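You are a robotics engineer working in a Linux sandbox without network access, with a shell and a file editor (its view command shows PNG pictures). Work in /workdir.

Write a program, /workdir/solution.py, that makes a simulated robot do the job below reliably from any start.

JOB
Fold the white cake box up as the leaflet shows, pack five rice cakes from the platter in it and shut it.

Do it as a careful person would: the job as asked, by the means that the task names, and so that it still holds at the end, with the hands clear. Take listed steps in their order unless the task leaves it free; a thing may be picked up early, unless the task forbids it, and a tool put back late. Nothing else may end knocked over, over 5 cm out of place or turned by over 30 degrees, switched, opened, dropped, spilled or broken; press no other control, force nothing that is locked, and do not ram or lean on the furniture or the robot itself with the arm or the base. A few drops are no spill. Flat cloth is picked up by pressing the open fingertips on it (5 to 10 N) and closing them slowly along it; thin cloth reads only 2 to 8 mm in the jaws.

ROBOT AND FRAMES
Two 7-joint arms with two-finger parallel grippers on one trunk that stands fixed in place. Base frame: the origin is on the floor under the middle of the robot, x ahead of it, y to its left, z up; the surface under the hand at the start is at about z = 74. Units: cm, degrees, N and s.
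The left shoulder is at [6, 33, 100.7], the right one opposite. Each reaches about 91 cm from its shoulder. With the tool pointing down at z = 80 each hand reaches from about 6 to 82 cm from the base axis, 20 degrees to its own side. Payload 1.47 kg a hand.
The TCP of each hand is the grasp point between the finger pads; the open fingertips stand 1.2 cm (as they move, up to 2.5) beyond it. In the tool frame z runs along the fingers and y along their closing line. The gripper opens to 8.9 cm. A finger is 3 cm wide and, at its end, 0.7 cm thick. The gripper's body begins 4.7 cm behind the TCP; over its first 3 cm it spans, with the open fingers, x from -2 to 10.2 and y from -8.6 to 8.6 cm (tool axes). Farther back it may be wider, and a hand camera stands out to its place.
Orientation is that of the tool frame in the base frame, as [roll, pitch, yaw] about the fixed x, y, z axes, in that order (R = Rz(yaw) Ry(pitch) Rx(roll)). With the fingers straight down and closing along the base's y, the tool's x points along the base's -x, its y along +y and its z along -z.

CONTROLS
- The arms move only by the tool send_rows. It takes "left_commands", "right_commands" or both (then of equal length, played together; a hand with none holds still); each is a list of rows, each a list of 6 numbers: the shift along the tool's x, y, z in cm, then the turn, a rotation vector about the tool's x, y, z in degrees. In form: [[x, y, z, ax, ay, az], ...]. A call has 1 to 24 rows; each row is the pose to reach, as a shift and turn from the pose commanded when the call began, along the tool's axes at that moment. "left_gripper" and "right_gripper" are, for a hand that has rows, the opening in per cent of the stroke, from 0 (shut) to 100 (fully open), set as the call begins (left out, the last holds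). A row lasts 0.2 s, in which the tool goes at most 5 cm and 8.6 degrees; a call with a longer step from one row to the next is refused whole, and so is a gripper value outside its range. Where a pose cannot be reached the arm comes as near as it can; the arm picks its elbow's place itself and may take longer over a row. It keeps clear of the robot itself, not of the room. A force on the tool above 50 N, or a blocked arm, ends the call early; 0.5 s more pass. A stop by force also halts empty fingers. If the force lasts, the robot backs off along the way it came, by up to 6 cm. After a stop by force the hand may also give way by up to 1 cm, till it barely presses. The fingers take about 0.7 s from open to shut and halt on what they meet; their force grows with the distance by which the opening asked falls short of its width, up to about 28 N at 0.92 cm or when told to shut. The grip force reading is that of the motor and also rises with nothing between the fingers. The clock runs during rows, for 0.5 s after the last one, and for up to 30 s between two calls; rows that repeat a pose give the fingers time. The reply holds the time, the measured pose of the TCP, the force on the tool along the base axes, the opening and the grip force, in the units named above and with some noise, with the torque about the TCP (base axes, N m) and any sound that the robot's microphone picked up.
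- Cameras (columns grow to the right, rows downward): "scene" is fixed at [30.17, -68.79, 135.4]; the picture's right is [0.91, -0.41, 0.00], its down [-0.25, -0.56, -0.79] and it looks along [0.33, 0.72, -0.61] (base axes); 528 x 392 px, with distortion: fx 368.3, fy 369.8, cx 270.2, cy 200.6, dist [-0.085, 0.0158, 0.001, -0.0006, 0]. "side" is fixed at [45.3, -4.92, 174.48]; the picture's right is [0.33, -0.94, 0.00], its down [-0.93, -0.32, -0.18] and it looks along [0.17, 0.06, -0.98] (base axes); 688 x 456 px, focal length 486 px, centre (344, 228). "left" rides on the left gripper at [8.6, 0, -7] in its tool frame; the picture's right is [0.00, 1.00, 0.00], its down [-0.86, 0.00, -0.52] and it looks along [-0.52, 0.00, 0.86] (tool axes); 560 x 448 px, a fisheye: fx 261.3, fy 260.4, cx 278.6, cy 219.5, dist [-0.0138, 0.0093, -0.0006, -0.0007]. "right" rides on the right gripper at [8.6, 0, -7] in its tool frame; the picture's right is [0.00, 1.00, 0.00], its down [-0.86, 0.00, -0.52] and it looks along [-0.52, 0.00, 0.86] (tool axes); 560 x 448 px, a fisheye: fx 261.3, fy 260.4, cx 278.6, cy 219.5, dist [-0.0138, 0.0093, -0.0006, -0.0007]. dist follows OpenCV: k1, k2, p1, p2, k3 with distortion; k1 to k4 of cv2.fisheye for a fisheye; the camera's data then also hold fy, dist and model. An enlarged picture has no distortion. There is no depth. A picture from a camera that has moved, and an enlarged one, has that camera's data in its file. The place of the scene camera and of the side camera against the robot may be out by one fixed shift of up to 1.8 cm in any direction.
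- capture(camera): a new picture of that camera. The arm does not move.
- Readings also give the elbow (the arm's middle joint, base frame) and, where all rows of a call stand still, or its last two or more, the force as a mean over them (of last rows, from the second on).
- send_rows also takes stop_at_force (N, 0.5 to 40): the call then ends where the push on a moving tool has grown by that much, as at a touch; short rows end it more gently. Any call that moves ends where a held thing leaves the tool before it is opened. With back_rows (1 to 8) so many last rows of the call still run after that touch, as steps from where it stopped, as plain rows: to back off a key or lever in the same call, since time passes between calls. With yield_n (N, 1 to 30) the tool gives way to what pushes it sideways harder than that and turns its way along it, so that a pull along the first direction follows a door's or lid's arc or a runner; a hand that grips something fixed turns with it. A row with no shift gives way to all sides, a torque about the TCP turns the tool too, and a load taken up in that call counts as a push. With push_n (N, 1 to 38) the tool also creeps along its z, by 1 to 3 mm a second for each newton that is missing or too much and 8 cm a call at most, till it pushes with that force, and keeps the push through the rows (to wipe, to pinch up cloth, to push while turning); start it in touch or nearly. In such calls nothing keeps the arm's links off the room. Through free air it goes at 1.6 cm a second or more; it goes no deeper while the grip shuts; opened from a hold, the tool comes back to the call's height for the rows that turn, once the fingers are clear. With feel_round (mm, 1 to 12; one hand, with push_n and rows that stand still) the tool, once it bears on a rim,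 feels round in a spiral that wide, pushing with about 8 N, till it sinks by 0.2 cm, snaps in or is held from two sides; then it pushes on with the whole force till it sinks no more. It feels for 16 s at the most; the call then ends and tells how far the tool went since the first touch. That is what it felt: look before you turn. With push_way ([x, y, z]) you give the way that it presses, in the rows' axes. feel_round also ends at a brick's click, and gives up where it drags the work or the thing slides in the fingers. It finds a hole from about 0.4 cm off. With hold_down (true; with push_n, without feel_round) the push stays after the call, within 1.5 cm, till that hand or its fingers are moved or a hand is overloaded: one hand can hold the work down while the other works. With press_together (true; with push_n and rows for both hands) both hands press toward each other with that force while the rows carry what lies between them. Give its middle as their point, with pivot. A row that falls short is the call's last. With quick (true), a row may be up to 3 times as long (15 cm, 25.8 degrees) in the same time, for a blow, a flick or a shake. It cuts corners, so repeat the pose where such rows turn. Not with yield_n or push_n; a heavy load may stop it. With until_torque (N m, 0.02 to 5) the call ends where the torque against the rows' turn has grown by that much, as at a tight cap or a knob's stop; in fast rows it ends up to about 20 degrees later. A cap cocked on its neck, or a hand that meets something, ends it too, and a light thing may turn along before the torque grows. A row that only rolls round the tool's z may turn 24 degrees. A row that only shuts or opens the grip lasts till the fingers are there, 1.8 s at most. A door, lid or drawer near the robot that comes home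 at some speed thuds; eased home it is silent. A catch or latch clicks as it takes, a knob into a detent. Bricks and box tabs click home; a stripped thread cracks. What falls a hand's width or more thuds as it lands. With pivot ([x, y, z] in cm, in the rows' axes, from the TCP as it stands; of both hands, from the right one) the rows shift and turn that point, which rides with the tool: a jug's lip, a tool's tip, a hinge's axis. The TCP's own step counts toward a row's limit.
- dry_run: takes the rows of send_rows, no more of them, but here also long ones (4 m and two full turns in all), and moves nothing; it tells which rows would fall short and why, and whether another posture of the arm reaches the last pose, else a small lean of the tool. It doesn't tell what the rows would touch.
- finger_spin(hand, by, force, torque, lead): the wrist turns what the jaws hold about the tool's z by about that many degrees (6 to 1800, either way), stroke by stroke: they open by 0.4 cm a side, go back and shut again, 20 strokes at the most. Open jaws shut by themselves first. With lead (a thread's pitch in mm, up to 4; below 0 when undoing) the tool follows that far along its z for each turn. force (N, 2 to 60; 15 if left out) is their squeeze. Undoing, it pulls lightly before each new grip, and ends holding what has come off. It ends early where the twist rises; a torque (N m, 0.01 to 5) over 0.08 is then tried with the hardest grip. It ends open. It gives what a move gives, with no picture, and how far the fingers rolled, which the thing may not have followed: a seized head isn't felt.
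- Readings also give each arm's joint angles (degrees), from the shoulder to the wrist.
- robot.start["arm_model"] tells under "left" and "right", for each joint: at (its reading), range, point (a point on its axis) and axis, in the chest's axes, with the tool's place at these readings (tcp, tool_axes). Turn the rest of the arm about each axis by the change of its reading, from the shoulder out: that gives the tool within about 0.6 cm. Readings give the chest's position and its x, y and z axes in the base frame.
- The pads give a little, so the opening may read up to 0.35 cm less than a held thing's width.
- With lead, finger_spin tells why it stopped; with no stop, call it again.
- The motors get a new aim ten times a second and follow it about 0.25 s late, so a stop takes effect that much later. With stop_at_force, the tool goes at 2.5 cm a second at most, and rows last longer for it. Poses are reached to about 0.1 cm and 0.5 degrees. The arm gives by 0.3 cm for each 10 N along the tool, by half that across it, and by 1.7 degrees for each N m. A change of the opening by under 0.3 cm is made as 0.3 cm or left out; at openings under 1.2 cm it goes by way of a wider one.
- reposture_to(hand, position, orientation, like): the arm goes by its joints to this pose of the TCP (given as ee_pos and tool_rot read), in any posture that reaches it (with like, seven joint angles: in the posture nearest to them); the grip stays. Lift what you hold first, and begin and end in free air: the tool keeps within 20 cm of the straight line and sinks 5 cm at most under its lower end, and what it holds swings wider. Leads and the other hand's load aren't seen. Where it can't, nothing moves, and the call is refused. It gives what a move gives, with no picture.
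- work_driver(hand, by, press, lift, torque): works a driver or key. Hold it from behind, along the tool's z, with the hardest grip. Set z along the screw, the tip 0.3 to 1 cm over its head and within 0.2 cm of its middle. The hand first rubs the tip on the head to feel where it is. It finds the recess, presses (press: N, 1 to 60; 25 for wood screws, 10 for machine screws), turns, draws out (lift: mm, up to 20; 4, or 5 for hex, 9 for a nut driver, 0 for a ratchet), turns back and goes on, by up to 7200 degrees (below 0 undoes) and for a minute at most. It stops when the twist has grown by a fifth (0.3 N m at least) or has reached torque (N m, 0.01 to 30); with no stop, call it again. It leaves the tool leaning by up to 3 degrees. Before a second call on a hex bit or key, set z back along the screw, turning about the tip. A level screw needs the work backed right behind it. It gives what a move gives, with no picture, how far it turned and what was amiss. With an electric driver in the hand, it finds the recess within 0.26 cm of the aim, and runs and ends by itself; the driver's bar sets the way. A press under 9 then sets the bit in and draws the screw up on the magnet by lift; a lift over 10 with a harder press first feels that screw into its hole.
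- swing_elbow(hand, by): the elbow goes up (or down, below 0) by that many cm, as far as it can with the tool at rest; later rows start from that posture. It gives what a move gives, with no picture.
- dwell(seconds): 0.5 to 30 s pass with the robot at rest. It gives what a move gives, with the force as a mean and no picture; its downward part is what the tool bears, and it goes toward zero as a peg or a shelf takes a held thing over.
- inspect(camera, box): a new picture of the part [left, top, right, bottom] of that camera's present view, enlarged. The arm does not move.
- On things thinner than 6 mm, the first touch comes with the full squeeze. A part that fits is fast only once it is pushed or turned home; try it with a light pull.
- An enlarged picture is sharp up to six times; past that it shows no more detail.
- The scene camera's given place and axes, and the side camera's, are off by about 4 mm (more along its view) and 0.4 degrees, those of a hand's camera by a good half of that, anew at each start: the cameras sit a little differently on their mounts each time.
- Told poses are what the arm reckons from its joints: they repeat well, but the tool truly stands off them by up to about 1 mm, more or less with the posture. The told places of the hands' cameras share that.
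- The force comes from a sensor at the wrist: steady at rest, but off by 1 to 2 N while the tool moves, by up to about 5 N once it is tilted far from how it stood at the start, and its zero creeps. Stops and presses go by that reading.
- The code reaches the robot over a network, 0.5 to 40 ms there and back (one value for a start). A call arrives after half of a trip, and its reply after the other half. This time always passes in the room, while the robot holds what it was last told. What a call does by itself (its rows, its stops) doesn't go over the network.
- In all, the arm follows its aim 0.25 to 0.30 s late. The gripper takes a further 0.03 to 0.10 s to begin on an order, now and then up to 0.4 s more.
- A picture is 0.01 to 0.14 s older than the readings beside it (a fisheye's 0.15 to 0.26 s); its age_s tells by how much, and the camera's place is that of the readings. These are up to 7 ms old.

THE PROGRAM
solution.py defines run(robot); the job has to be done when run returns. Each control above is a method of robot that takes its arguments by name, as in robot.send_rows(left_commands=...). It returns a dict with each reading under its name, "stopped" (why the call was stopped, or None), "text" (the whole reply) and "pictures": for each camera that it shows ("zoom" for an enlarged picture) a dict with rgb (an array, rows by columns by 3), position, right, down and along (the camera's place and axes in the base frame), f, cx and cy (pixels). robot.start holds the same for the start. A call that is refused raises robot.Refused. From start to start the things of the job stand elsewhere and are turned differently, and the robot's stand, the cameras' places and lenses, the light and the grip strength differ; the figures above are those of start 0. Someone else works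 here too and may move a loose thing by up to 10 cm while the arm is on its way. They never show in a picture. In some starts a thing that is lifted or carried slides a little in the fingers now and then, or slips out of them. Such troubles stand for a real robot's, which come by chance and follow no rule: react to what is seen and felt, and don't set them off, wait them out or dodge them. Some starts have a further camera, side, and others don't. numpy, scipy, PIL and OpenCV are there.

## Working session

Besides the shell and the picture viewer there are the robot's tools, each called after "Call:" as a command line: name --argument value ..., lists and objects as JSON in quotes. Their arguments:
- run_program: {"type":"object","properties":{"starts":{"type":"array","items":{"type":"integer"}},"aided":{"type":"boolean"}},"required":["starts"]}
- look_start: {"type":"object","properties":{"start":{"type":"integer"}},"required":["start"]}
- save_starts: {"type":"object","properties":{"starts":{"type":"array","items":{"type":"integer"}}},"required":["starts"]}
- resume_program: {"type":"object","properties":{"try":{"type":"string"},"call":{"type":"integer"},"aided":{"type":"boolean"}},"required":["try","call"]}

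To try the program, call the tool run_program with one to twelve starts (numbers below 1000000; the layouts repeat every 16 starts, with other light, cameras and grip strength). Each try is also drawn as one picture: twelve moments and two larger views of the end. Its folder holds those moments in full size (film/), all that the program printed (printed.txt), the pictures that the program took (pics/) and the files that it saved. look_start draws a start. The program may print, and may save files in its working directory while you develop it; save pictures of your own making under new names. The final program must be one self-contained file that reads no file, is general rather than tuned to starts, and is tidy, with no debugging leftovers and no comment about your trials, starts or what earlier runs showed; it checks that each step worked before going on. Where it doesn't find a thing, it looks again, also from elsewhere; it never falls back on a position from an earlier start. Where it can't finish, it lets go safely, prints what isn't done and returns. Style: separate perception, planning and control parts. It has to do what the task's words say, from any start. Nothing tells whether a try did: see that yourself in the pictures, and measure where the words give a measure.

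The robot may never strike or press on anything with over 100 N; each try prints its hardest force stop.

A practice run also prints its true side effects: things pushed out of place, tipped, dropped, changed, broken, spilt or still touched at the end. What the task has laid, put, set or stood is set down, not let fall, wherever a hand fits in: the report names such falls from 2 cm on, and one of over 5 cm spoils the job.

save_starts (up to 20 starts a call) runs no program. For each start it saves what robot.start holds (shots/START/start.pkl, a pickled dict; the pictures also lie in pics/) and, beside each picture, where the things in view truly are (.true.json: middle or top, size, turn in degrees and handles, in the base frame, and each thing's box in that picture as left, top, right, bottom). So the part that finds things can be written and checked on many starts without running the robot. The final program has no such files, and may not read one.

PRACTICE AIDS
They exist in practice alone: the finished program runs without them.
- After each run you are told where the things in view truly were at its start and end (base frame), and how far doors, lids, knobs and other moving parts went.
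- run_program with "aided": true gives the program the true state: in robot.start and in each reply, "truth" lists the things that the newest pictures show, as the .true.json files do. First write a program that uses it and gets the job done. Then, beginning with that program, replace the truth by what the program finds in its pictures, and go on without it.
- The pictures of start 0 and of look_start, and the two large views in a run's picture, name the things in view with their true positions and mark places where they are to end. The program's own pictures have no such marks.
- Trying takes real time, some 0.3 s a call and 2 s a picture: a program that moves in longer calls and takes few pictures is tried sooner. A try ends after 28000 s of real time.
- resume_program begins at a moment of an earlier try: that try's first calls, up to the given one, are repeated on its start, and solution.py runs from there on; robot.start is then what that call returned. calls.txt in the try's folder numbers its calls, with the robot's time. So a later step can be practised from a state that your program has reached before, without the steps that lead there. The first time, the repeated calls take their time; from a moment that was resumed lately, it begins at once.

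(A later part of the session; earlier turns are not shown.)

```bash
cd /workdir; ls; ls runs 2>/dev/null | tail -20; wc -l src/*; cat dev/lg.sh; cat dev/sum.sh
```

```text
dev
pics
runs
sheet.py
shots
solution.py
src
start0
058_start10
058_start6
059_start0
059_start2
059_start3
059_start4
059_start5
059_start7
060_start2
061_start2
062_start0
063_start0
064_start0
065_start11
065_start12
065_start13
065_start14
065_start15
065_start8
065_start9
   88 src/00_geometry.py
  151 src/10_box.py
   92 src/15_arm.py
  456 src/20_perception.py
  462 src/30_planning.py
  136 src/40_arms.py
  492 src/50_job.py
 1877 total
#!/bin/bash
# lg.sh RUN from to
d=$(ls -d /workdir/runs/$1* | head -1); awk -F'[][]' -v a=$2 -v b=$3 '$2>=a && $2<=b' $d/log.txt | sed -E 's/stopped in row/stop/; s/; the comm.*//; s/<_run_code//; s/ +/ /g; s/\[ /[/g' | grep -v "${4:-XXXX}" | cut -c1-${W:-170}
#!/bin/bash
# short summary of the last N runs
for d in $(ls -d runs/* | tail -${1:-1}); do echo "## $d"; grep -E "SETBACK|REFUSED|Error|passed its limit|=== step" $d/log.txt | cut -c1-150 | awk '/=== step/{s=$4; next} {print "st" s, $0}' | head -${2:-14}; done
```

```bash
cd /workdir; cat src/00_geometry.py src/10_box.py src/15_arm.py
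```

```text
"""Fold a one-piece cake box, pack five rice cakes from the platter in it and shut it.

The file has five parts: geometry, the models of the box and the arms, perception,
planning and control.  Lengths are in cm, angles in degrees and forces in N.
"""
import contextlib
import itertools
import re
from functools import cached_property, partial
from typing import NamedTuple

import cv2
import numpy as np
from scipy import ndimage, signal, stats
from scipy.optimize import least_squares
from scipy.spatial.distance import cdist
from scipy.spatial.transform import Rotation

# ======================================================================================
# Geometry
# ======================================================================================

X, Y, Z = np.eye(3)


class Setback(Exception):
    """A move or a step did not go as planned."""


def vec(*values):
    return np.array(values, float)


def norm(v):
    return np.linalg.norm(v, axis=-1)


def unit(v):
    return v / norm(v)[..., None]


def cos(degrees):
    return np.cos(np.radians(degrees))


def sin(degrees):
    return np.sin(np.radians(degrees))


def bearing(v):
    return np.degrees(np.arctan2(v[1], v[0]))


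def heading(degrees):
    return vec(cos(degrees), sin(degrees), 0)


def wrap(degrees):
    return (degrees + 180) % 360 - 180


def rotation(vector):
    """The matrix of a rotation vector given in degrees."""
    return cv2.Rodrigues(np.radians(vector).astype(float))[0]


def rotation_vector(matrix):
    return Rotation.from_matrix(matrix).as_rotvec(degrees=True)


def along_polygon(corners, step):
    """Points at most `step` apart round a closed polygon."""
    sides = zip(corners, np.roll(corners, -1, 0))
    return np.vstack([np.linspace(a, b, int(norm(b - a) / step) + 1, endpoint=False) for a, b in sides])


class Pose(NamedTuple):
    p: np.ndarray
    R: np.ndarray

    def shifted(self, by):
        return Pose(self.p + by, self.R)

    def turned(self, about, vector):
        turn = rotation(vector)
        return Pose(about + turn @ (self.p - about), turn @ self.R)


# ======================================================================================
# Model of the box
#
# Box frame: origin on the table under the middle of the floor, x to the box's right,
# y towards the lid, z up.  Panel outlines are given for the flat blank.
# ======================================================================================

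CARD = 0.3                # thickness of the card
SIDE_X = 8.65             # creases of the side walls
END_Y = 8.15              # creases of the front and the back wall
WALL = 4.82               # height of the walls, from crease to crease
WALL_TOP = 0.66           # strip between the front wall and the inner wall
INNER = 4.67              # height of the inner wall
WING_X = 8.25             # creases of the lid's wings
LID = 15.28               # length of the lid
TUCK = 3.9                # width of the wings and of the flap
EAR_Y = 7.85              # creases of the ears
EAR = {-1: 5.95, 1: 5.45}  # length of the front (-1) and the back (1) ears
RIM_Z = WALL + CARD       # top of the finished tray
FRONT_Y = -END_Y + WALL_TOP / 2   # middle of the finished, double front wall
FLAP_Y = END_Y + WALL + LID

CAKES = 5
CAKE_WIDTH = 4.4
CAKE_HEIGHT = 2.2
PLATTER_RADIUS = 11.5
PLATTER_HEIGHT = 1.0
CAKE_PLACES = [(-4.3, 3.7), (4.3, 3.7), (-4.3, -2.7), (4.3, -2.7), (0.0, 0.5)]


class Panel(NamedTuple):
    parent: str           # the panel that it hangs on
    hinge: np.ndarray     # a point of its crease
    out: np.ndarray       # direction from the crease into the panel
    outline: np.ndarray


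def build_panels():
    def panel(parent, hinge, out, outline):
        return Panel(parent, vec(*hinge, CARD / 2), out, np.array(outline, float))

    def mirrored(half):
        return half + [(-x, y) for x, y in reversed(half)]

    top, inner, edge = -END_Y - WALL, -END_Y - WALL - WALL_TOP, -END_Y - WALL - WALL_TOP - INNER
    back = END_Y + WALL
    panels = {
        "floor": panel(None, (0, 0), X, mirrored([(SIDE_X, -END_Y), (SIDE_X, END_Y)])),
        "front": panel("floor", (0, -END_Y), -Y, mirrored([(8.8, -END_Y), (8.8, top)])),
        "top": panel("front", (0, top), -Y, mirrored([(8.4, top), (8.4, inner)])),
        "inner": panel("top", (0, inner), -Y, mirrored([(8.35, inner), (8.1, edge)])),
        "back": panel("floor", (0, END_Y), Y, mirrored([(SIDE_X, END_Y), (SIDE_X, back)])),
        "lid": panel("back", (0, back), Y, mirrored([(WING_X, back), (WING_X, FLAP_Y)])),
        "flap": panel("lid", (0, FLAP_Y), Y, mirrored([(7.7, FLAP_Y), (6.55, FLAP_Y + TUCK)])),
    }
    wing = [(8.25, 13.55), (9.0, 13.75), (9.8, 14.3), (10.6, 15.15), (11.4, 16.4),
            (12.15, 17.95), (12.15, 26.1), (8.25, 27.5)]
    tab = [(3.0, edge), (3.2, edge - 0.35), (6.3, edge - 0.35), (6.5, edge)]
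    for s in (1, -1):
        panels["tab", s] = panel("inner", (s * 4.75, edge), -Y, np.multiply(tab, (s, 1)))
        side = [(SIDE_X, -EAR_Y), (13.45, -EAR_Y), (13.45, EAR_Y), (SIDE_X, EAR_Y)]
        panels["side", s] = panel("floor", (s * SIDE_X, 0), s * X, np.multiply(side, (s, 1)))
        panels["wing", s] = panel("lid", (s * WING_X, 22), s * X, np.multiply(wing, (s, 1)))
        for end in (1, -1):
            tip = EAR_Y + EAR[end]
            ear = [(8.95, EAR_Y), (8.95, tip), (12.2, tip), (13.25, tip - 2), (13.25, EAR_Y)]
            panels["ear", s, end] = panel(("side", s), (0, end * EAR_Y), end * Y, np.multiply(ear, (s, end)))
    return panels


PANELS = build_panels()
LOCKED_FRONT = {"front": 89.5, "top": 82, "inner": 98}
SHUT_LID = {"back": 89, "lid": 91}


def fold_states(crease):
    """The states near which a crease, with those that bend along with it, may be found."""
    if crease == "front":
        curled = [{"front": a, "top": 1.5 * a, "inner": 3} for a in range(3, 50, 6)]
        return curled + [{"front": a, "top": a + 6, "inner": 35} for a in range(30, 76, 9)] + [LOCKED_FRONT]
    if crease == "back":
        return [{"back": a, "lid": b} for a in range(89, 0, -12) for b in range(91, 0, -11)]
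    return [{crease: a} for a in range(4, 120, 8)]


def lineage(name):
    """A panel and all that it hangs on, up to the floor."""
    return [name] + lineage(PANELS[name].parent) if name else []


class Box:
    """Where the box lies and how far each of its creases is folded."""

    def __init__(self, place, table, angles=()):
        self.place = np.array(place, float)      # x, y and yaw in the base frame
        self.table = table
        self.angles = {**dict.fromkeys(PANELS, 0.0), **dict(angles)}

    def at(self, place):
        return Box(place, self.table, self.angles)

    def folded(self, angles):
        return Box(self.place, self.table, {**self.angles, **angles})

    @property
    def axes(self):
        return rotation(Z * self.place[2])

    @property
    def origin(self):
        return vec(*self.place[:2], self.table)

    def to_base(self, points):
        return self.origin + points @ self.axes.T

    def to_box(self, points):
        return (points - self.origin) @ self.axes

    def pose(self, pose):
        return Pose(self.to_base(pose.p), self.axes @ pose.R)

    @cached_property
    def frames(self):
        """For each panel, the pose that takes it from the flat blank to where it stands in the box frame."""
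        frames = {None: Pose(np.zeros(3), np.eye(3))}
        for name, panel in PANELS.items():
            own = frames[None].turned(panel.hinge, np.cross(panel.out, Z) * self.angles[name])
            p, R = frames[panel.parent]
            frames[name] = Pose(p + R @ own.p, R @ own.R)
        return frames

    def corners(self, name):
        """A panel's outline in the box frame."""
        outline, (p, R) = PANELS[name].outline, self.frames[name]
        return p + np.column_stack([outline, np.full(len(outline), CARD / 2)]) @ R.T

    def edge_points(self, step=1.0):
        """Points along the edges of all panels, in the box frame."""
        return np.vstack([along_polygon(self.corners(name), step) for name in PANELS])

    def holds(self, point, clearance=0.0):
        """Whether a point lies over the floor, that far from the walls."""
        x, y, _ = self.to_box(point)
        return abs(x) < SIDE_X - clearance and -END_Y + clearance + WALL_TOP < y < END_Y

    def distance_to(self, other):
        """How far the floor's corners lie from those of another box."""
        corners = self.corners("floor")
        return norm(self.to_base(corners) - other.to_base(corners)).max()


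# ======================================================================================
# Model of the arms
# ======================================================================================

HANDS = ("left", "right")
OTHER = {"left": "right", "right": "left"}
SHOULDER = {"left": vec(6, 33, 100.7), "right": vec(6, -33, 100.7)}
UPPER_ARM, FOREARM, WRIST_OFFSET, HAND_LENGTH = 29.77, 35.12, 7.6, 24.7
STROKE = 8.9              # widest opening of the gripper
FINGER_WIDTH, FINGER_THICKNESS = 3.0, 0.62


def finger_reach(opening):
    """How far the fingertips stand beyond the TCP."""
    return float(np.interp(opening, [0, 1.5, 3, 4.5, 6, 7.5, 8.9], [2.43, 2.52, 2.5, 2.37, 2.13, 1.77, 1.27]))


def pointing_down(camera, lean=0.0, towards=X):
    """Tool axes: fingers down, the camera on the given side, the wrist leaning some way."""
    upright = np.column_stack([camera, np.cross(-Z, camera), -Z])
    return rotation(np.cross(Z, towards) * lean) @ upright


def tips_at(point, R, opening=0.0):
    """The pose that puts the middle between the fingertips at a point."""
    return Pose(point - R[:, 2] * finger_reach(opening), R)


def pad_at(point, R, opening, side):
    """The pose that puts the end of the pad of the finger on the given side at a point."""
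    return tips_at(point - R[:, 1] * np.sign(R[:, 1] @ side) * opening / 2, R, opening)


def lowest_at(point, R):
    """The pose that puts the lowest part of the shut fingertips at a point."""
    corner = vec(FINGER_WIDTH / 2, FINGER_THICKNESS, 0) * np.sign(np.round(R[2], 2))
    return tips_at(point + R @ corner, R)


def hand_spheres(opening):
    """Spheres (x, y, z, radius) that fill the gripper and its camera, in the tool frame."""
    tip, half = finger_reach(opening), opening / 2
    one_side = [(x, half + 0.31, tip - z, 0.6) for z in (0.6, 1.9, 3.3) for x in (-1, 1)]
    one_side += [(0, half + 1, tip - 2.8, 1), (0, 2.6 + 0.44 * opening, tip - 4.6, 1.1),
                 (0, 4 + 0.38 * opening, tip - 6.4, 1.2), (0, 2.6, -7.4, 2.8), (0, 2, -10, 3.4),
                 (0, 1.8, -13, 3.7), (-4.2, 2.2, -10, 2.1)]
    return np.vstack([one_side, np.multiply(one_side, (1, -1, 1, 1)), [(8.8, 0, -7.9, 2.2), (5, 0, -11, 2)]])


class Postures:
    """How an arm stands, elbow up, at each of some tool poses."""

    def __init__(self, hand, poses, opening=0.0):
        p, R = np.array([pose.p for pose in poses]), np.array([pose.R for pose in poses])
        shoulder, fingers, camera = SHOULDER[hand], R[:, :, 2], R[:, :, 0]

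        def dot(a, b):
            return np.sum(a * b, -1, keepdims=True)

        top = p - HAND_LENGTH * fingers
        forearm = unit(top - shoulder)
        for _ in range(4):
            outward = unit(forearm - fingers * dot(forearm, fingers))
            wrist = top - WRIST_OFFSET * outward
            stretch = norm(wrist - shoulder)[:, None]
            line = (wrist - shoulder) / stretch
            up = unit(Z - line * line[:, 2:])
            span = np.minimum(stretch, UPPER_ARM + FOREARM - 0.1)
            foot = (span ** 2 + UPPER_ARM ** 2 - FOREARM ** 2) / (2 * span)
            self.elbow = shoulder + line * foot + up * np.sqrt(np.maximum(UPPER_ARM ** 2 - foot ** 2, 0))
            chord = unit(wrist - self.elbow)
            forearm = 0.975 * chord - 0.221 * np.cross(np.cross(line, up), chord)
        self.roll = np.degrees(np.arctan2(-dot(np.cross(outward, camera), fingers), dot(outward, camera)))[:, 0]
        self.stretch = stretch[:, 0]
        self.ease = np.minimum((64.5 - self.stretch) * 0.7, (170 - abs(self.roll)) / 8)

        def limb(a, b, count, radius):
            centres = np.linspace(a, b, count, axis=1)
            return np.concatenate([centres, np.full((len(p), count, 1), radius)], -1)

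        gripper = np.tile(hand_spheres(opening), (len(p), 1, 1))
        gripper[..., :3] = p[:, None] + gripper[..., :3] @ R.transpose(0, 2, 1)
        self.spheres = np.concatenate([gripper, limb(top, p - 15 * fingers, 4, 4.5), limb(wrist, top, 3, 5),
                                       limb(wrist - 34.25 * forearm, wrist, 10, 5)], 1)

    def gap_to(self, spheres):
        """For each pose, the least gap between the arm and some other spheres."""
        own, others = self.spheres.reshape(-1, 4), spheres.reshape(-1, 4)
        gaps = (cdist(own[:, :3], others[:, :3]) - others[:, 3]).min(1) - own[:, 3]
        return gaps.reshape(len(self.spheres), -1).min(1)
```

```bash
cd /workdir; cat src/20_perception.py
```

```text
# ======================================================================================
# Perception
#
# The card is told from the table by its tint, which shadows and sun leave nearly alone.
# ======================================================================================

NOMINAL_TABLE = 74.0
WOOD_TINT = 0.19          # by how much the table is warmer than the card
CELL = 0.5                # of the maps of the table
MAP_X, MAP_Y = np.arange(0, 110, CELL), np.arange(-75, 60, CELL)


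def map_points(height):
    x, y = np.meshgrid(MAP_X, MAP_Y, indexing="ij")
    return np.dstack([x, y, np.full(x.shape, height)])


def map_index(points):
    return (points[..., :2] - (MAP_X[0], MAP_Y[0])) / CELL


def fill(mask, polygon, value=1):
    cv2.fillPoly(mask, [np.round(np.clip(polygon, -2000, 2000) * 16).astype(np.int32)], value, shift=4)


def grow(mask, radius):
    size = 2 * int(round(radius)) + 1
    return cv2.dilate(mask.astype(np.uint8), cv2.getStructuringElement(cv2.MORPH_ELLIPSE, (size, size))) > 0


class View:
    """The picture of a hand's fisheye camera, with what the robot hides masked out."""

    def __init__(self, hand, picture, robot_spheres, mount):
        self.hand = hand
        self.mount = mount    # how the camera truly sits: shift and turn in its own axes
        self.centre = np.array(picture["position"], float)
        self.axes = np.array([picture[key] for key in ("right", "down", "along")], float)
        self.focal, self.middle = vec(picture["f"], picture["fy"]), vec(picture["cx"], picture["cy"])
        self.distortion = np.array(picture["dist"], float)
        self.rgb = cv2.GaussianBlur(picture["rgb"].astype(np.float32), (0, 0), 0.6)
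        red, green, blue = cv2.split(self.rgb)
        self.clear = self.clear_part(robot_spheres)
        red = np.where(red > 245, np.maximum(red, green * (green / (blue + 1)) ** 0.85), red)   # clipped in the sun
        self.tint = (red - blue) / (red + blue + 10)
        wood = self.tint[(self.clear > 0) & (self.tint > 0.13) & (red > green)]
        self.tint -= (np.median(wood) if wood.size > 500 else 0.22) - WOOD_TINT
        self.purple = ((blue + red) / 2 - green) / (blue + green + 10) > 0.09
        self.purple &= (blue > 1.2 * green + 3) & (self.clear > 0)
        self.leaf = self.purple | ((green > 1.08 * red + 2) & (green > 1.08 * blue + 2))   # with its cakes
        self.black = self.rgb.max(-1) < 28

    def clear_part(self, spheres):
        rows, columns = np.indices(self.rgb.shape[:2])
        inside = np.hypot(columns - self.middle[0], rows - self.middle[1]) < 1.06 * self.focal[0]
        inside &= rows < self.middle[1] + 0.58 * self.focal[1]
        hidden = (~inside).astype(np.uint8)
        for *centre, radius in spheres:
            sight = np.array(centre) - self.centre
            if norm(sight) > radius + 2.5 and unit(sight) @ self.axes[2] > -0.2:
                u = unit(np.cross(sight, (0.1, 0.2, 1)))
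                turns = np.arange(0, 360, 30)[:, None]
                ring = cos(turns) * u + sin(turns) * np.cross(unit(sight), u)
                fill(hidden, self.project(centre + ring * (radius * 1.12 + 0.15)))
        return (1 - hidden).astype(np.float32)

    def project(self, points, mount=None):
        mount = self.mount if mount is None else mount
        seen = ((points - self.centre) @ self.axes.T - mount[:3]) @ rotation(mount[3:])
        across = norm(seen[..., :2]) + 1e-9
        angle = np.arctan2(across, seen[..., 2])
        bent = 1 + np.polyval([*self.distortion[::-1], 0], np.minimum(angle, 1.4) ** 2)
        return self.middle + self.focal * seen[..., :2] * (angle * bent / across)[..., None]

    def sample(self, image, pixels):
        at = np.atleast_2d(pixels[..., 0]).astype(np.float32), np.atleast_2d(pixels[..., 1]).astype(np.float32)
        return cv2.remap(image.astype(np.float32), *at, cv2.INTER_LINEAR).reshape(pixels.shape[:-1])

    def from_above(self, image, height):
        """An image of this view laid on the map, and which cells of the map it shows."""
        points = map_points(height)
        pixels = self.project(points)
        steep = (self.centre[2] - height) > 0.4 * norm(points - self.centre)
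        return self.sample(image, pixels), (self.sample(self.clear, pixels) > 0.99) & steep

    def shadow_map(self, box):
        """The cells of the map that the box covers or hides from this camera."""
        mask = np.zeros((len(MAP_X), len(MAP_Y)), np.uint8)
        for name in PANELS:
            rays = box.to_base(box.corners(name)) - self.centre
            cast = self.centre + rays * ((box.table - self.centre[2]) / np.minimum(rays[:, 2:], -2))
            fill(mask, map_index(cast)[:, ::-1])
        return mask > 0


TABLE, CUT, OUTSIDE, WHITE = range(4)   # what a ray can meet: cut edges are dark, outer faces vary
STEPS = np.arange(-36, 36.1, 0.5)       # pixels across an edge


def panel_planes(name):
    """The planes (normal, offset) that bound a flat panel, and the kind of surface of each."""
    outline = PANELS[name].outline
    creases = [panel for key, panel in PANELS.items() if panel.parent and name in (key, panel.parent)]
    planes, kinds = [(*Z, CARD), (*-Z, 0)], [WHITE, OUTSIDE]
    for a, b in zip(outline, np.roll(outline, -1, 0)):
        normal = unit(vec(b[1] - a[1], a[0] - b[0]))
        normal *= np.sign(normal @ (a - outline.mean(0)))
        planes.append((*normal, 0, normal @ a))
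        creased = any(abs(((a + b) / 2 - crease.hinge[:2]) @ crease.out[:2]) < 0.01 and len(crease.outline)
                      and norm(crease.hinge[:2] - (a + b) / 2) < 3 for crease in creases)
        kinds.append(OUTSIDE if creased else CUT)
    return np.array(planes), np.array(kinds)


def panel_samples(name):
    """Points along the edges of both faces of a flat panel, and the edges' directions."""
    outline, points, tangents = PANELS[name].outline, [], []
    for a, b in zip(outline, np.roll(outline, -1, 0)):
        along = np.linspace(a, b, int(norm(b - a) / 0.5) + 1)[1:-1]
        points += [(*point, z) for point in along for z in (0, CARD)]
        tangents += [(*unit(b - a), 0)] * 2 * len(along)
    return np.array(points), np.array(tangents)


PLANES = {name: panel_planes(name) for name in PANELS}
SAMPLES = {name: panel_samples(name) for name in PANELS}


def cast_rays(box, eye, targets):
    """The kind, the normal and the distance of what an eye sees towards some points (box frame)."""
    rays = unit(targets - eye)
    kinds, normals = np.full(len(rays), TABLE), np.tile(Z, (len(rays), 1))
    depths = (eye[2] + 0.2) / np.maximum(-rays[:, 2], 0.01)
    for name, (planes, surfaces) in PLANES.items():
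        p, R = box.frames[name]
        facing = planes[:, :3] @ R.T
        slopes = rays @ facing.T + 1e-12
        crossings = (planes[:, 3] - facing @ (eye - p)) / slopes
        entries = np.where(slopes < 0, crossings, -np.inf)
        entry, plane = entries.max(1), entries.argmax(1)
        hit = (entry > 0) & (entry < np.minimum(np.where(slopes > 0, crossings, np.inf).min(1), depths))
        kinds[hit], normals[hit], depths[hit] = surfaces[plane[hit]], facing[plane[hit]], entry[hit]
    kinds[(kinds == OUTSIDE) & (normals[:, 2] > 0.7)] = WHITE
    return kinds, normals, depths


class Edges:
    """The edges of some panels that a view should show, and the picture's steps near each of them."""

    def __init__(self, view, box, names=PANELS):
        self.view, eye = view, box.to_box(view.centre)
        self.panel = np.concatenate([[list(PANELS).index(name)] * len(SAMPLES[name][0]) for name in names])
        self.flat, tangents = (np.vstack([SAMPLES[name][k] for name in names]) for k in (0, 1))
        points = self.points(box)
        distance = norm(points - eye)
        across = unit(np.cross(self.points(box, tangents) - points, points - eye) + 1e-9)
        across *= distance[:, None] / view.focal[0]
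        (kind, normal, depth), (kind2, normal2, depth2) = (cast_rays(box, eye, points + s * across) for s in (1.2, -1.2))
        keep = (kind != kind2) | (np.sum(normal * normal2, 1) < 0.7) | (abs(depth - depth2) > 1.5)
        keep &= np.minimum(depth, depth2) > distance - 0.5
        keep &= view.sample(view.clear, view.project(box.to_base(points))) > 0.99
        polarity = np.where((np.minimum(kind, kind2) <= CUT) & (np.maximum(kind, kind2) == WHITE), np.sign(kind - kind2), 0)
        self.panel, self.flat, points, across, polarity = (a[keep] for a in (self.panel, self.flat, points, across, polarity))
        self.scale = view.focal[0] / distance[keep]
        self.pixels = view.project(box.to_base(points))
        self.normals = unit(view.project(box.to_base(points + across)) - self.pixels)
        self.weights = np.where(polarity, 1.0, 0.5)
        self.strengths = self.find_steps(polarity) if keep.any() else np.zeros((0, len(STEPS)))

    def find_steps(self, polarity):
        """Across each edge, how clear a step there is at each distance."""
        view, profile = self.view, self.pixels[:, None] + STEPS[:, None] * self.normals[:, None]
        tint, blue = view.sample(view.tint, profile), np.log(view.sample(view.rgb[..., 2], profile) + 10)
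        rise, warming = (ndimage.gaussian_filter1d(values, 1.2, axis=1, order=1) for values in (blue, tint))
        ahead, behind = (np.roll(ndimage.uniform_filter1d(tint, 5, axis=1), shift, 1) for shift in (-6, 6))
        white = np.clip(2.5 - 3.3 * np.where(polarity[:, None] > 0, ahead, behind) / WOOD_TINT, 0, 1)
        signed = np.maximum(polarity[:, None] * rise, -2 * polarity[:, None] * warming)
        steepness = np.where(polarity[:, None], signed, np.hypot(rise, 2 * warming))
        peaks = steepness >= ndimage.maximum_filter1d(steepness, 5, axis=1)
        peaks &= ndimage.minimum_filter1d(view.sample(view.clear, profile), 11, axis=1) > 0.99
        return peaks * np.clip((steepness - 0.012) / 0.04, 0, 1) * np.where(polarity[:, None], white, 1)

    def points(self, box, offsets=0):
        p, R = (np.array([box.frames[name][k] for name in PANELS])[self.panel] for k in (0, 1))
        return p + np.einsum("nij,nj->ni", R, self.flat + offsets)

    def shifts(self, box, mount=None):
        """By how many pixels the edges move across themselves for another state of the box."""
        return np.sum((self.view.project(box.to_base(self.points(box)), mount) - self.pixels) * self.normals, 1)

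    def closeness(self, shifts, reach):
        return np.maximum(1 - ((STEPS - shifts[:, None]) / (1 + reach * self.scale[:, None])) ** 2, 0)

    def match(self, reach):
        """For each edge, the shift to the likeliest step within a reach (cm), and its worth."""
        worth = self.strengths * self.closeness(np.zeros(len(self.scale)), reach)
        return STEPS[worth.argmax(1)], worth.max(1) * self.weights

    def support(self, shifts, reach):
        """How well the picture bears out the edges, for each row of shifts."""
        spread = np.zeros_like(self.strengths)
        for k in range(-16, 17):
            closeness = 1 - (k / 2 / (1 + reach * self.scale[:, None])) ** 2
            spread = np.maximum(spread, np.roll(self.strengths, k, 1) * closeness)
        index = np.clip(np.round(2 * (shifts - STEPS[0])).astype(int), 0, len(STEPS) - 1)
        return spread[np.arange(len(spread)), index] @ self.weights


def best_change(found, box, change, trials, costs):
    """Of some small changes to the box, the one that the pictures bear out best."""
    score = -costs
    for edges in found:
        slopes = np.array([edges.shifts(change(step)) - edges.shifts(box) for step in np.eye(trials.shape[1])])
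        score += edges.support(edges.shifts(box) + trials @ slopes, 0.25)
    return change(trials[np.argmax(score)])


def align_box(views, box, names, loose):
    """Search over grids, first for the box's place and then for the angles of its loose creases."""
    found = [Edges(view, box, names) for view in views]
    points = np.vstack([box.to_base(edges.points(box)) for edges in found] + [box.origin])
    lever = np.cross(Z, box.origin - points.mean(0)) * np.radians(1) + Z
    grid = np.array(list(itertools.product(*[np.arange(-1.5, 1.6, 0.25)] * 2, np.arange(-5, 5.1))))
    moves = grid * (1, 1, 0) + grid[:, 2:] * lever
    box = best_change(found, box, lambda move: box.at(box.place + move), moves, 0.5 * norm(grid * (1, 1, 0.3)))
    turns = np.arange(-12, 12.1)[:, None]
    for name in loose:
        box = best_change(found, box, lambda turn: box.folded({name: box.angles[name] + turn[0]}), turns, 0.5 * norm(turns))
    return box


class Fit(NamedTuple):
    box: Box
    share: float          # of the expected edge points that the pictures bear out
    firmness: float       # how many of them hold the box in its least fixed direction

    @property
    def good(self):
        return self.share > 0.45 and self.firmness > 6


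def fit_box(views, box, unsure=()):
    """Refine the box's place and, a little, the angles of the panels that stand."""
    names = [name for name in PANELS if not set(lineage(name)) & set(unsure)]
    loose = [name for name in names if box.angles[name] > 5 and "front" not in lineage(name)]
    box = align_box(views, box, names, loose)
    guess = np.concatenate([box.place, [box.angles[name] for name in loose]])
    stiffness = np.concatenate([[0.1] * 3, [0.08] * len(loose)])

    def unpack(values):
        return box.at(values[:3]).folded(dict(zip(loose, values[3:])))

    values = guess
    for reach in (0.4, 0.25):
        found = [Edges(view, unpack(values), names) for view in views]
        matches = [edges.match(reach) for edges in found]

        def residuals(values):
            trial = unpack(values)
            return np.concatenate([(edges.shifts(trial) - shifts) / edges.scale * np.sqrt(worth)
                                   for edges, (shifts, worth) in zip(found, matches)] + [(values - guess) * stiffness])

        values = least_squares(residuals, values, loss="soft_l1", f_scale=reach / 3, max_nfev=6).x
    box = unpack(values)
    found = [Edges(view, box, names) for view in views]
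    worth = np.concatenate([edges.match(0.15)[1] for edges in found])
    slopes = np.vstack([np.column_stack([edges.shifts(box.at(box.place + move)) / edges.scale
                                         for move in np.diag((1, 1, 5))]) for edges in found])
    firmness = np.linalg.eigvalsh(slopes.T * worth @ slopes)[0]
    return Fit(box, worth.sum() / (1 + sum(edges.weights.sum() for edges in found)), firmness)


def likeliest_fold(views, box, states):
    """The state of some creases, at or near one of the given ones, that the pictures show best, and by what lead."""
    creases = list(states[0])
    names = [name for name in PANELS if set(lineage(name)) & set(creases)]
    turns = np.array(list(itertools.product(np.arange(-6, 6.1, 1.5), repeat=len(creases))))
    results = []
    for state in states:
        def change(turn):
            return box.folded({crease: state[crease] + angle for crease, angle in zip(creases, turn)})

        anchor = box.folded(state)
        near = best_change([Edges(view, anchor, names) for view in views], anchor, change, turns, 0.2 * norm(turns))
        found = [Edges(view, near, names) for view in views]
        results.append((near, sum(np.sum(edges.match(0.2)[1] - 0.4 * edges.weights) for edges in found)))
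    best, score = max(results, key=lambda result: result[1])
    return best, score - max(other for near, other in results
                             if any(abs(near.angles[crease] - best.angles[crease]) > 15 for crease in creases))


def calibrate(views, box):
    """From views of the flat blank, find the table's height and how the cameras truly sit."""
    def unpack(values):
        return Box(values[:3], values[3]), dict(zip(HANDS, values[4:].reshape(2, 6)))

    values = np.concatenate([box.place, [box.table], np.zeros(12)])
    for reach in (0.8, 0.5, 0.3):
        found = [Edges(view, box) for view in views]
        matches = [edges.match(reach) for edges in found]

        def residuals(values):
            trial, mounts = unpack(values)
            return np.concatenate([(edges.shifts(trial, mounts[edges.view.hand]) - shifts) / edges.scale * np.sqrt(worth)
                                   for edges, (shifts, worth) in zip(found, matches)]
                                  + [values[4:] * 0.2] * 8 + [[(values[3] - NOMINAL_TABLE) * 0.3]] * 8)

        values = least_squares(residuals, values, loss="soft_l1", f_scale=reach / 4).x
        box, mounts = unpack(values)
        for view in views:
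            view.mount = mounts[view.hand]
    return box, mounts


def search_box(views, box, yaws, radius):
    """The box's rough place: the best match of its silhouette within a radius and some yaws."""
    evidence = []
    for view in views:
        tint, shown = view.from_above(view.tint, box.table)
        coloured = view.from_above(view.leaf | view.black, box.table)[0]
        evidence.append(np.clip(1 - 2 * np.maximum(tint / WOOD_TINT, coloured), -1, 1) * shown)
    if not any(box.angles.values()):
        views, evidence = views[:1], [sum(evidence)]
    i, j = np.round(map_index(box.origin)).astype(int)
    half = int(40 / CELL)
    anchor = map_points(0)[i, j, :2]
    near = norm(map_points(0)[..., :2] - anchor) <= radius
    best_score, best = -np.inf, box
    for yaw in yaws:
        score = 0
        for view, card in zip(views, evidence):
            shape = np.pad(view.shadow_map(box.at([*anchor, yaw])), half)[i:i + 2 * half + 1, j:j + 2 * half + 1]
            rim = shape & grow(~shape, 4)
            template = 0.15 * shape + rim - 1.0 * (grow(shape, 4) & ~shape)
            score = score + signal.fftconvolve(card, template[::-1, ::-1], "same")
        a, b = np.unravel_index(np.argmax(np.where(near, score, -np.inf)), near.shape)
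        if score[a, b] > best_score:
            best_score, best = score[a, b], box.at([MAP_X[a], MAP_Y[b], yaw])
    return best


def settle_box(views, box, unsure):
    """Fit the box again and again, until it stays where it is."""
    for _ in range(3):
        fit = fit_box(views, box, unsure)
        if fit.box.distance_to(box) < 0.7:
            break
        box = box.at(fit.box.place)
    return fit


def track_box(views, box, unsure=()):
    """Look for the box where it was, then near there, then everywhere; a farther find must be clearly better."""
    best = settle_box(views, box, unsure)
    for turn, radius, least in ((48, 14, 0.45), (180, 50, 0.63)):
        if best.good and best.share > 0.6:
            break
        fit = settle_box(views, search_box(views, box, box.place[2] + np.arange(-turn, turn, 4), radius), unsure)
        if fit.good and fit.share > max(least, best.good * (best.share + 0.04)):
            best = fit
    return best


def disc(radius, size):
    offsets = CELL * np.arange(-int(size / CELL), int(size / CELL) + 1)
    return np.clip((radius - np.hypot(*np.meshgrid(offsets, offsets))) / CELL + 0.5, 0, 1)


def platter_match(views, box):
    """For each cell of the map, how well the platter's leaf fits there."""
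    evidence = 0
    for view in views:
        leaf, shown = view.from_above(view.leaf, box.table + PLATTER_HEIGHT)
        evidence = evidence + (2 * leaf - 1) * (shown & ~grow(view.shadow_map(box), 2))
    return signal.fftconvolve(np.clip(evidence, -1, 1), disc(PLATTER_RADIUS - 1, PLATTER_RADIUS), "same")


class Site:
    """A map of the table: where it is free, and how high things stand on it."""

    def __init__(self, views, box):
        self.table = box.table
        match = platter_match(views, box)
        if match.max() < 300:
            raise Setback("the platter isn't seen")
        self.platter = map_points(box.table).reshape(-1, 3)[np.argmax(match)]
        wood = self.under_platter()
        for view in views:
            tint, shown = view.from_above(view.tint, box.table)
            wood = wood | (shown & (tint > 0.55 * WOOD_TINT)) | view.shadow_map(box)
        labels = ndimage.label(ndimage.binary_opening(wood, iterations=2))[0]
        wood = ndimage.binary_fill_holes(labels == 1 + np.argmax(np.bincount(labels.ravel())[1:]))
        middle = wood.any(0) & (abs(MAP_Y) < 45)
        slope, edge = stats.siegelslopes(MAP_X[wood.argmax(0)][middle], MAP_Y[middle])
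        self.support = map_points(0) @ (1, -slope, 0) - edge     # how far behind the table's front edge
        self.blocked = ~ndimage.binary_closing(wood, iterations=3) & (self.support > 6)
        self.draw()

    def under_platter(self):
        return norm(map_points(self.table) - self.platter) < PLATTER_RADIUS

    def draw(self):
        distance, platter = ndimage.distance_transform_edt, self.under_platter()
        self.height = np.where(platter, PLATTER_HEIGHT + CAKE_HEIGHT, np.minimum(1.5 * CELL * distance(self.blocked), 35))
        self.room = CELL * (distance(~(self.blocked | platter)) - distance(self.blocked | platter))

    def track_platter(self, views, box):
        """Follow the platter if the views show it elsewhere; gives how far it has moved."""
        match, points = platter_match(views, box), map_points(self.table)
        match[norm(points - self.platter) > 15] = -np.inf
        if match.max() < 150 or match.max() < self.read(np.maximum(match, -1e4), self.platter[None])[0] + 100:
            return 0.0
        before, self.platter = self.platter, points.reshape(-1, 3)[np.argmax(match)]
        self.draw()
        return norm(self.platter - before)

    @staticmethod
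    def read(layer, points):
        return ndimage.map_coordinates(layer, np.moveaxis(map_index(points), -1, 0), order=1, mode="nearest")

    def headroom(self, postures, ignored=0.0):
        """For each pose, how far the arm stays above the things taller than `ignored`."""
        spheres = postures.spheres
        height = self.read(self.height, spheres)
        height[height < ignored + 0.05] = 0
        gaps = spheres[..., 2] - spheres[..., 3] - self.table - height
        return np.where((height > 0) | (spheres[..., 3] > 1), gaps, np.inf).min(1)


def find_cakes(view, box, site):
    """The cakes in a view, each as the middle of its underside."""
    middle = 0.55 * CAKE_HEIGHT
    level = box.table + PLATTER_HEIGHT + middle
    purple = ndimage.binary_fill_holes(ndimage.binary_closing(view.purple, iterations=2))
    share, shown = view.from_above(purple, level)
    template, points, cakes = disc(CAKE_WIDTH / 2, CAKE_WIDTH), map_points(level), []
    cover = signal.fftconvolve(share * shown, template / template.sum(), "same")
    while cover.max() > 0.45:
        point = points.reshape(-1, 3)[np.argmax(cover)]
        for _ in range(3):
            near = norm(points - point) < CAKE_WIDTH / 2 + 0.5
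            point = np.average(points[near], 0, share[near] + 1e-6)
        cover[norm(points - points.reshape(-1, 3)[np.argmax(cover)]) < 0.8 * CAKE_WIDTH] = 0
        on_platter = norm((point - site.platter)[:2]) < PLATTER_RADIUS
        base = box.table + (PLATTER_HEIGHT if on_platter else CARD if box.holds(point) else 0)
        ray = point - view.centre
        cake = view.centre + ray * (base + middle - view.centre[2]) / ray[2] - Z * middle
        if on_platter or (site.read(site.room, cake[None])[0] > -3 and site.read(site.support, cake[None])[0] > 0):
            cakes.append(cake)
    return cakes


def cake_in_hand(view, pose):
    """Whether a hand's own view shows a cake between its fingers."""
    top = np.array(list(itertools.product(np.arange(-1.5, 1.6, 0.25), (-0.8, -0.4, 0, 0.4, 0.8), [1.2])))
    return view.sample(view.purple, view.project(pose.p + top @ pose.R.T)).mean() > 0.35
```

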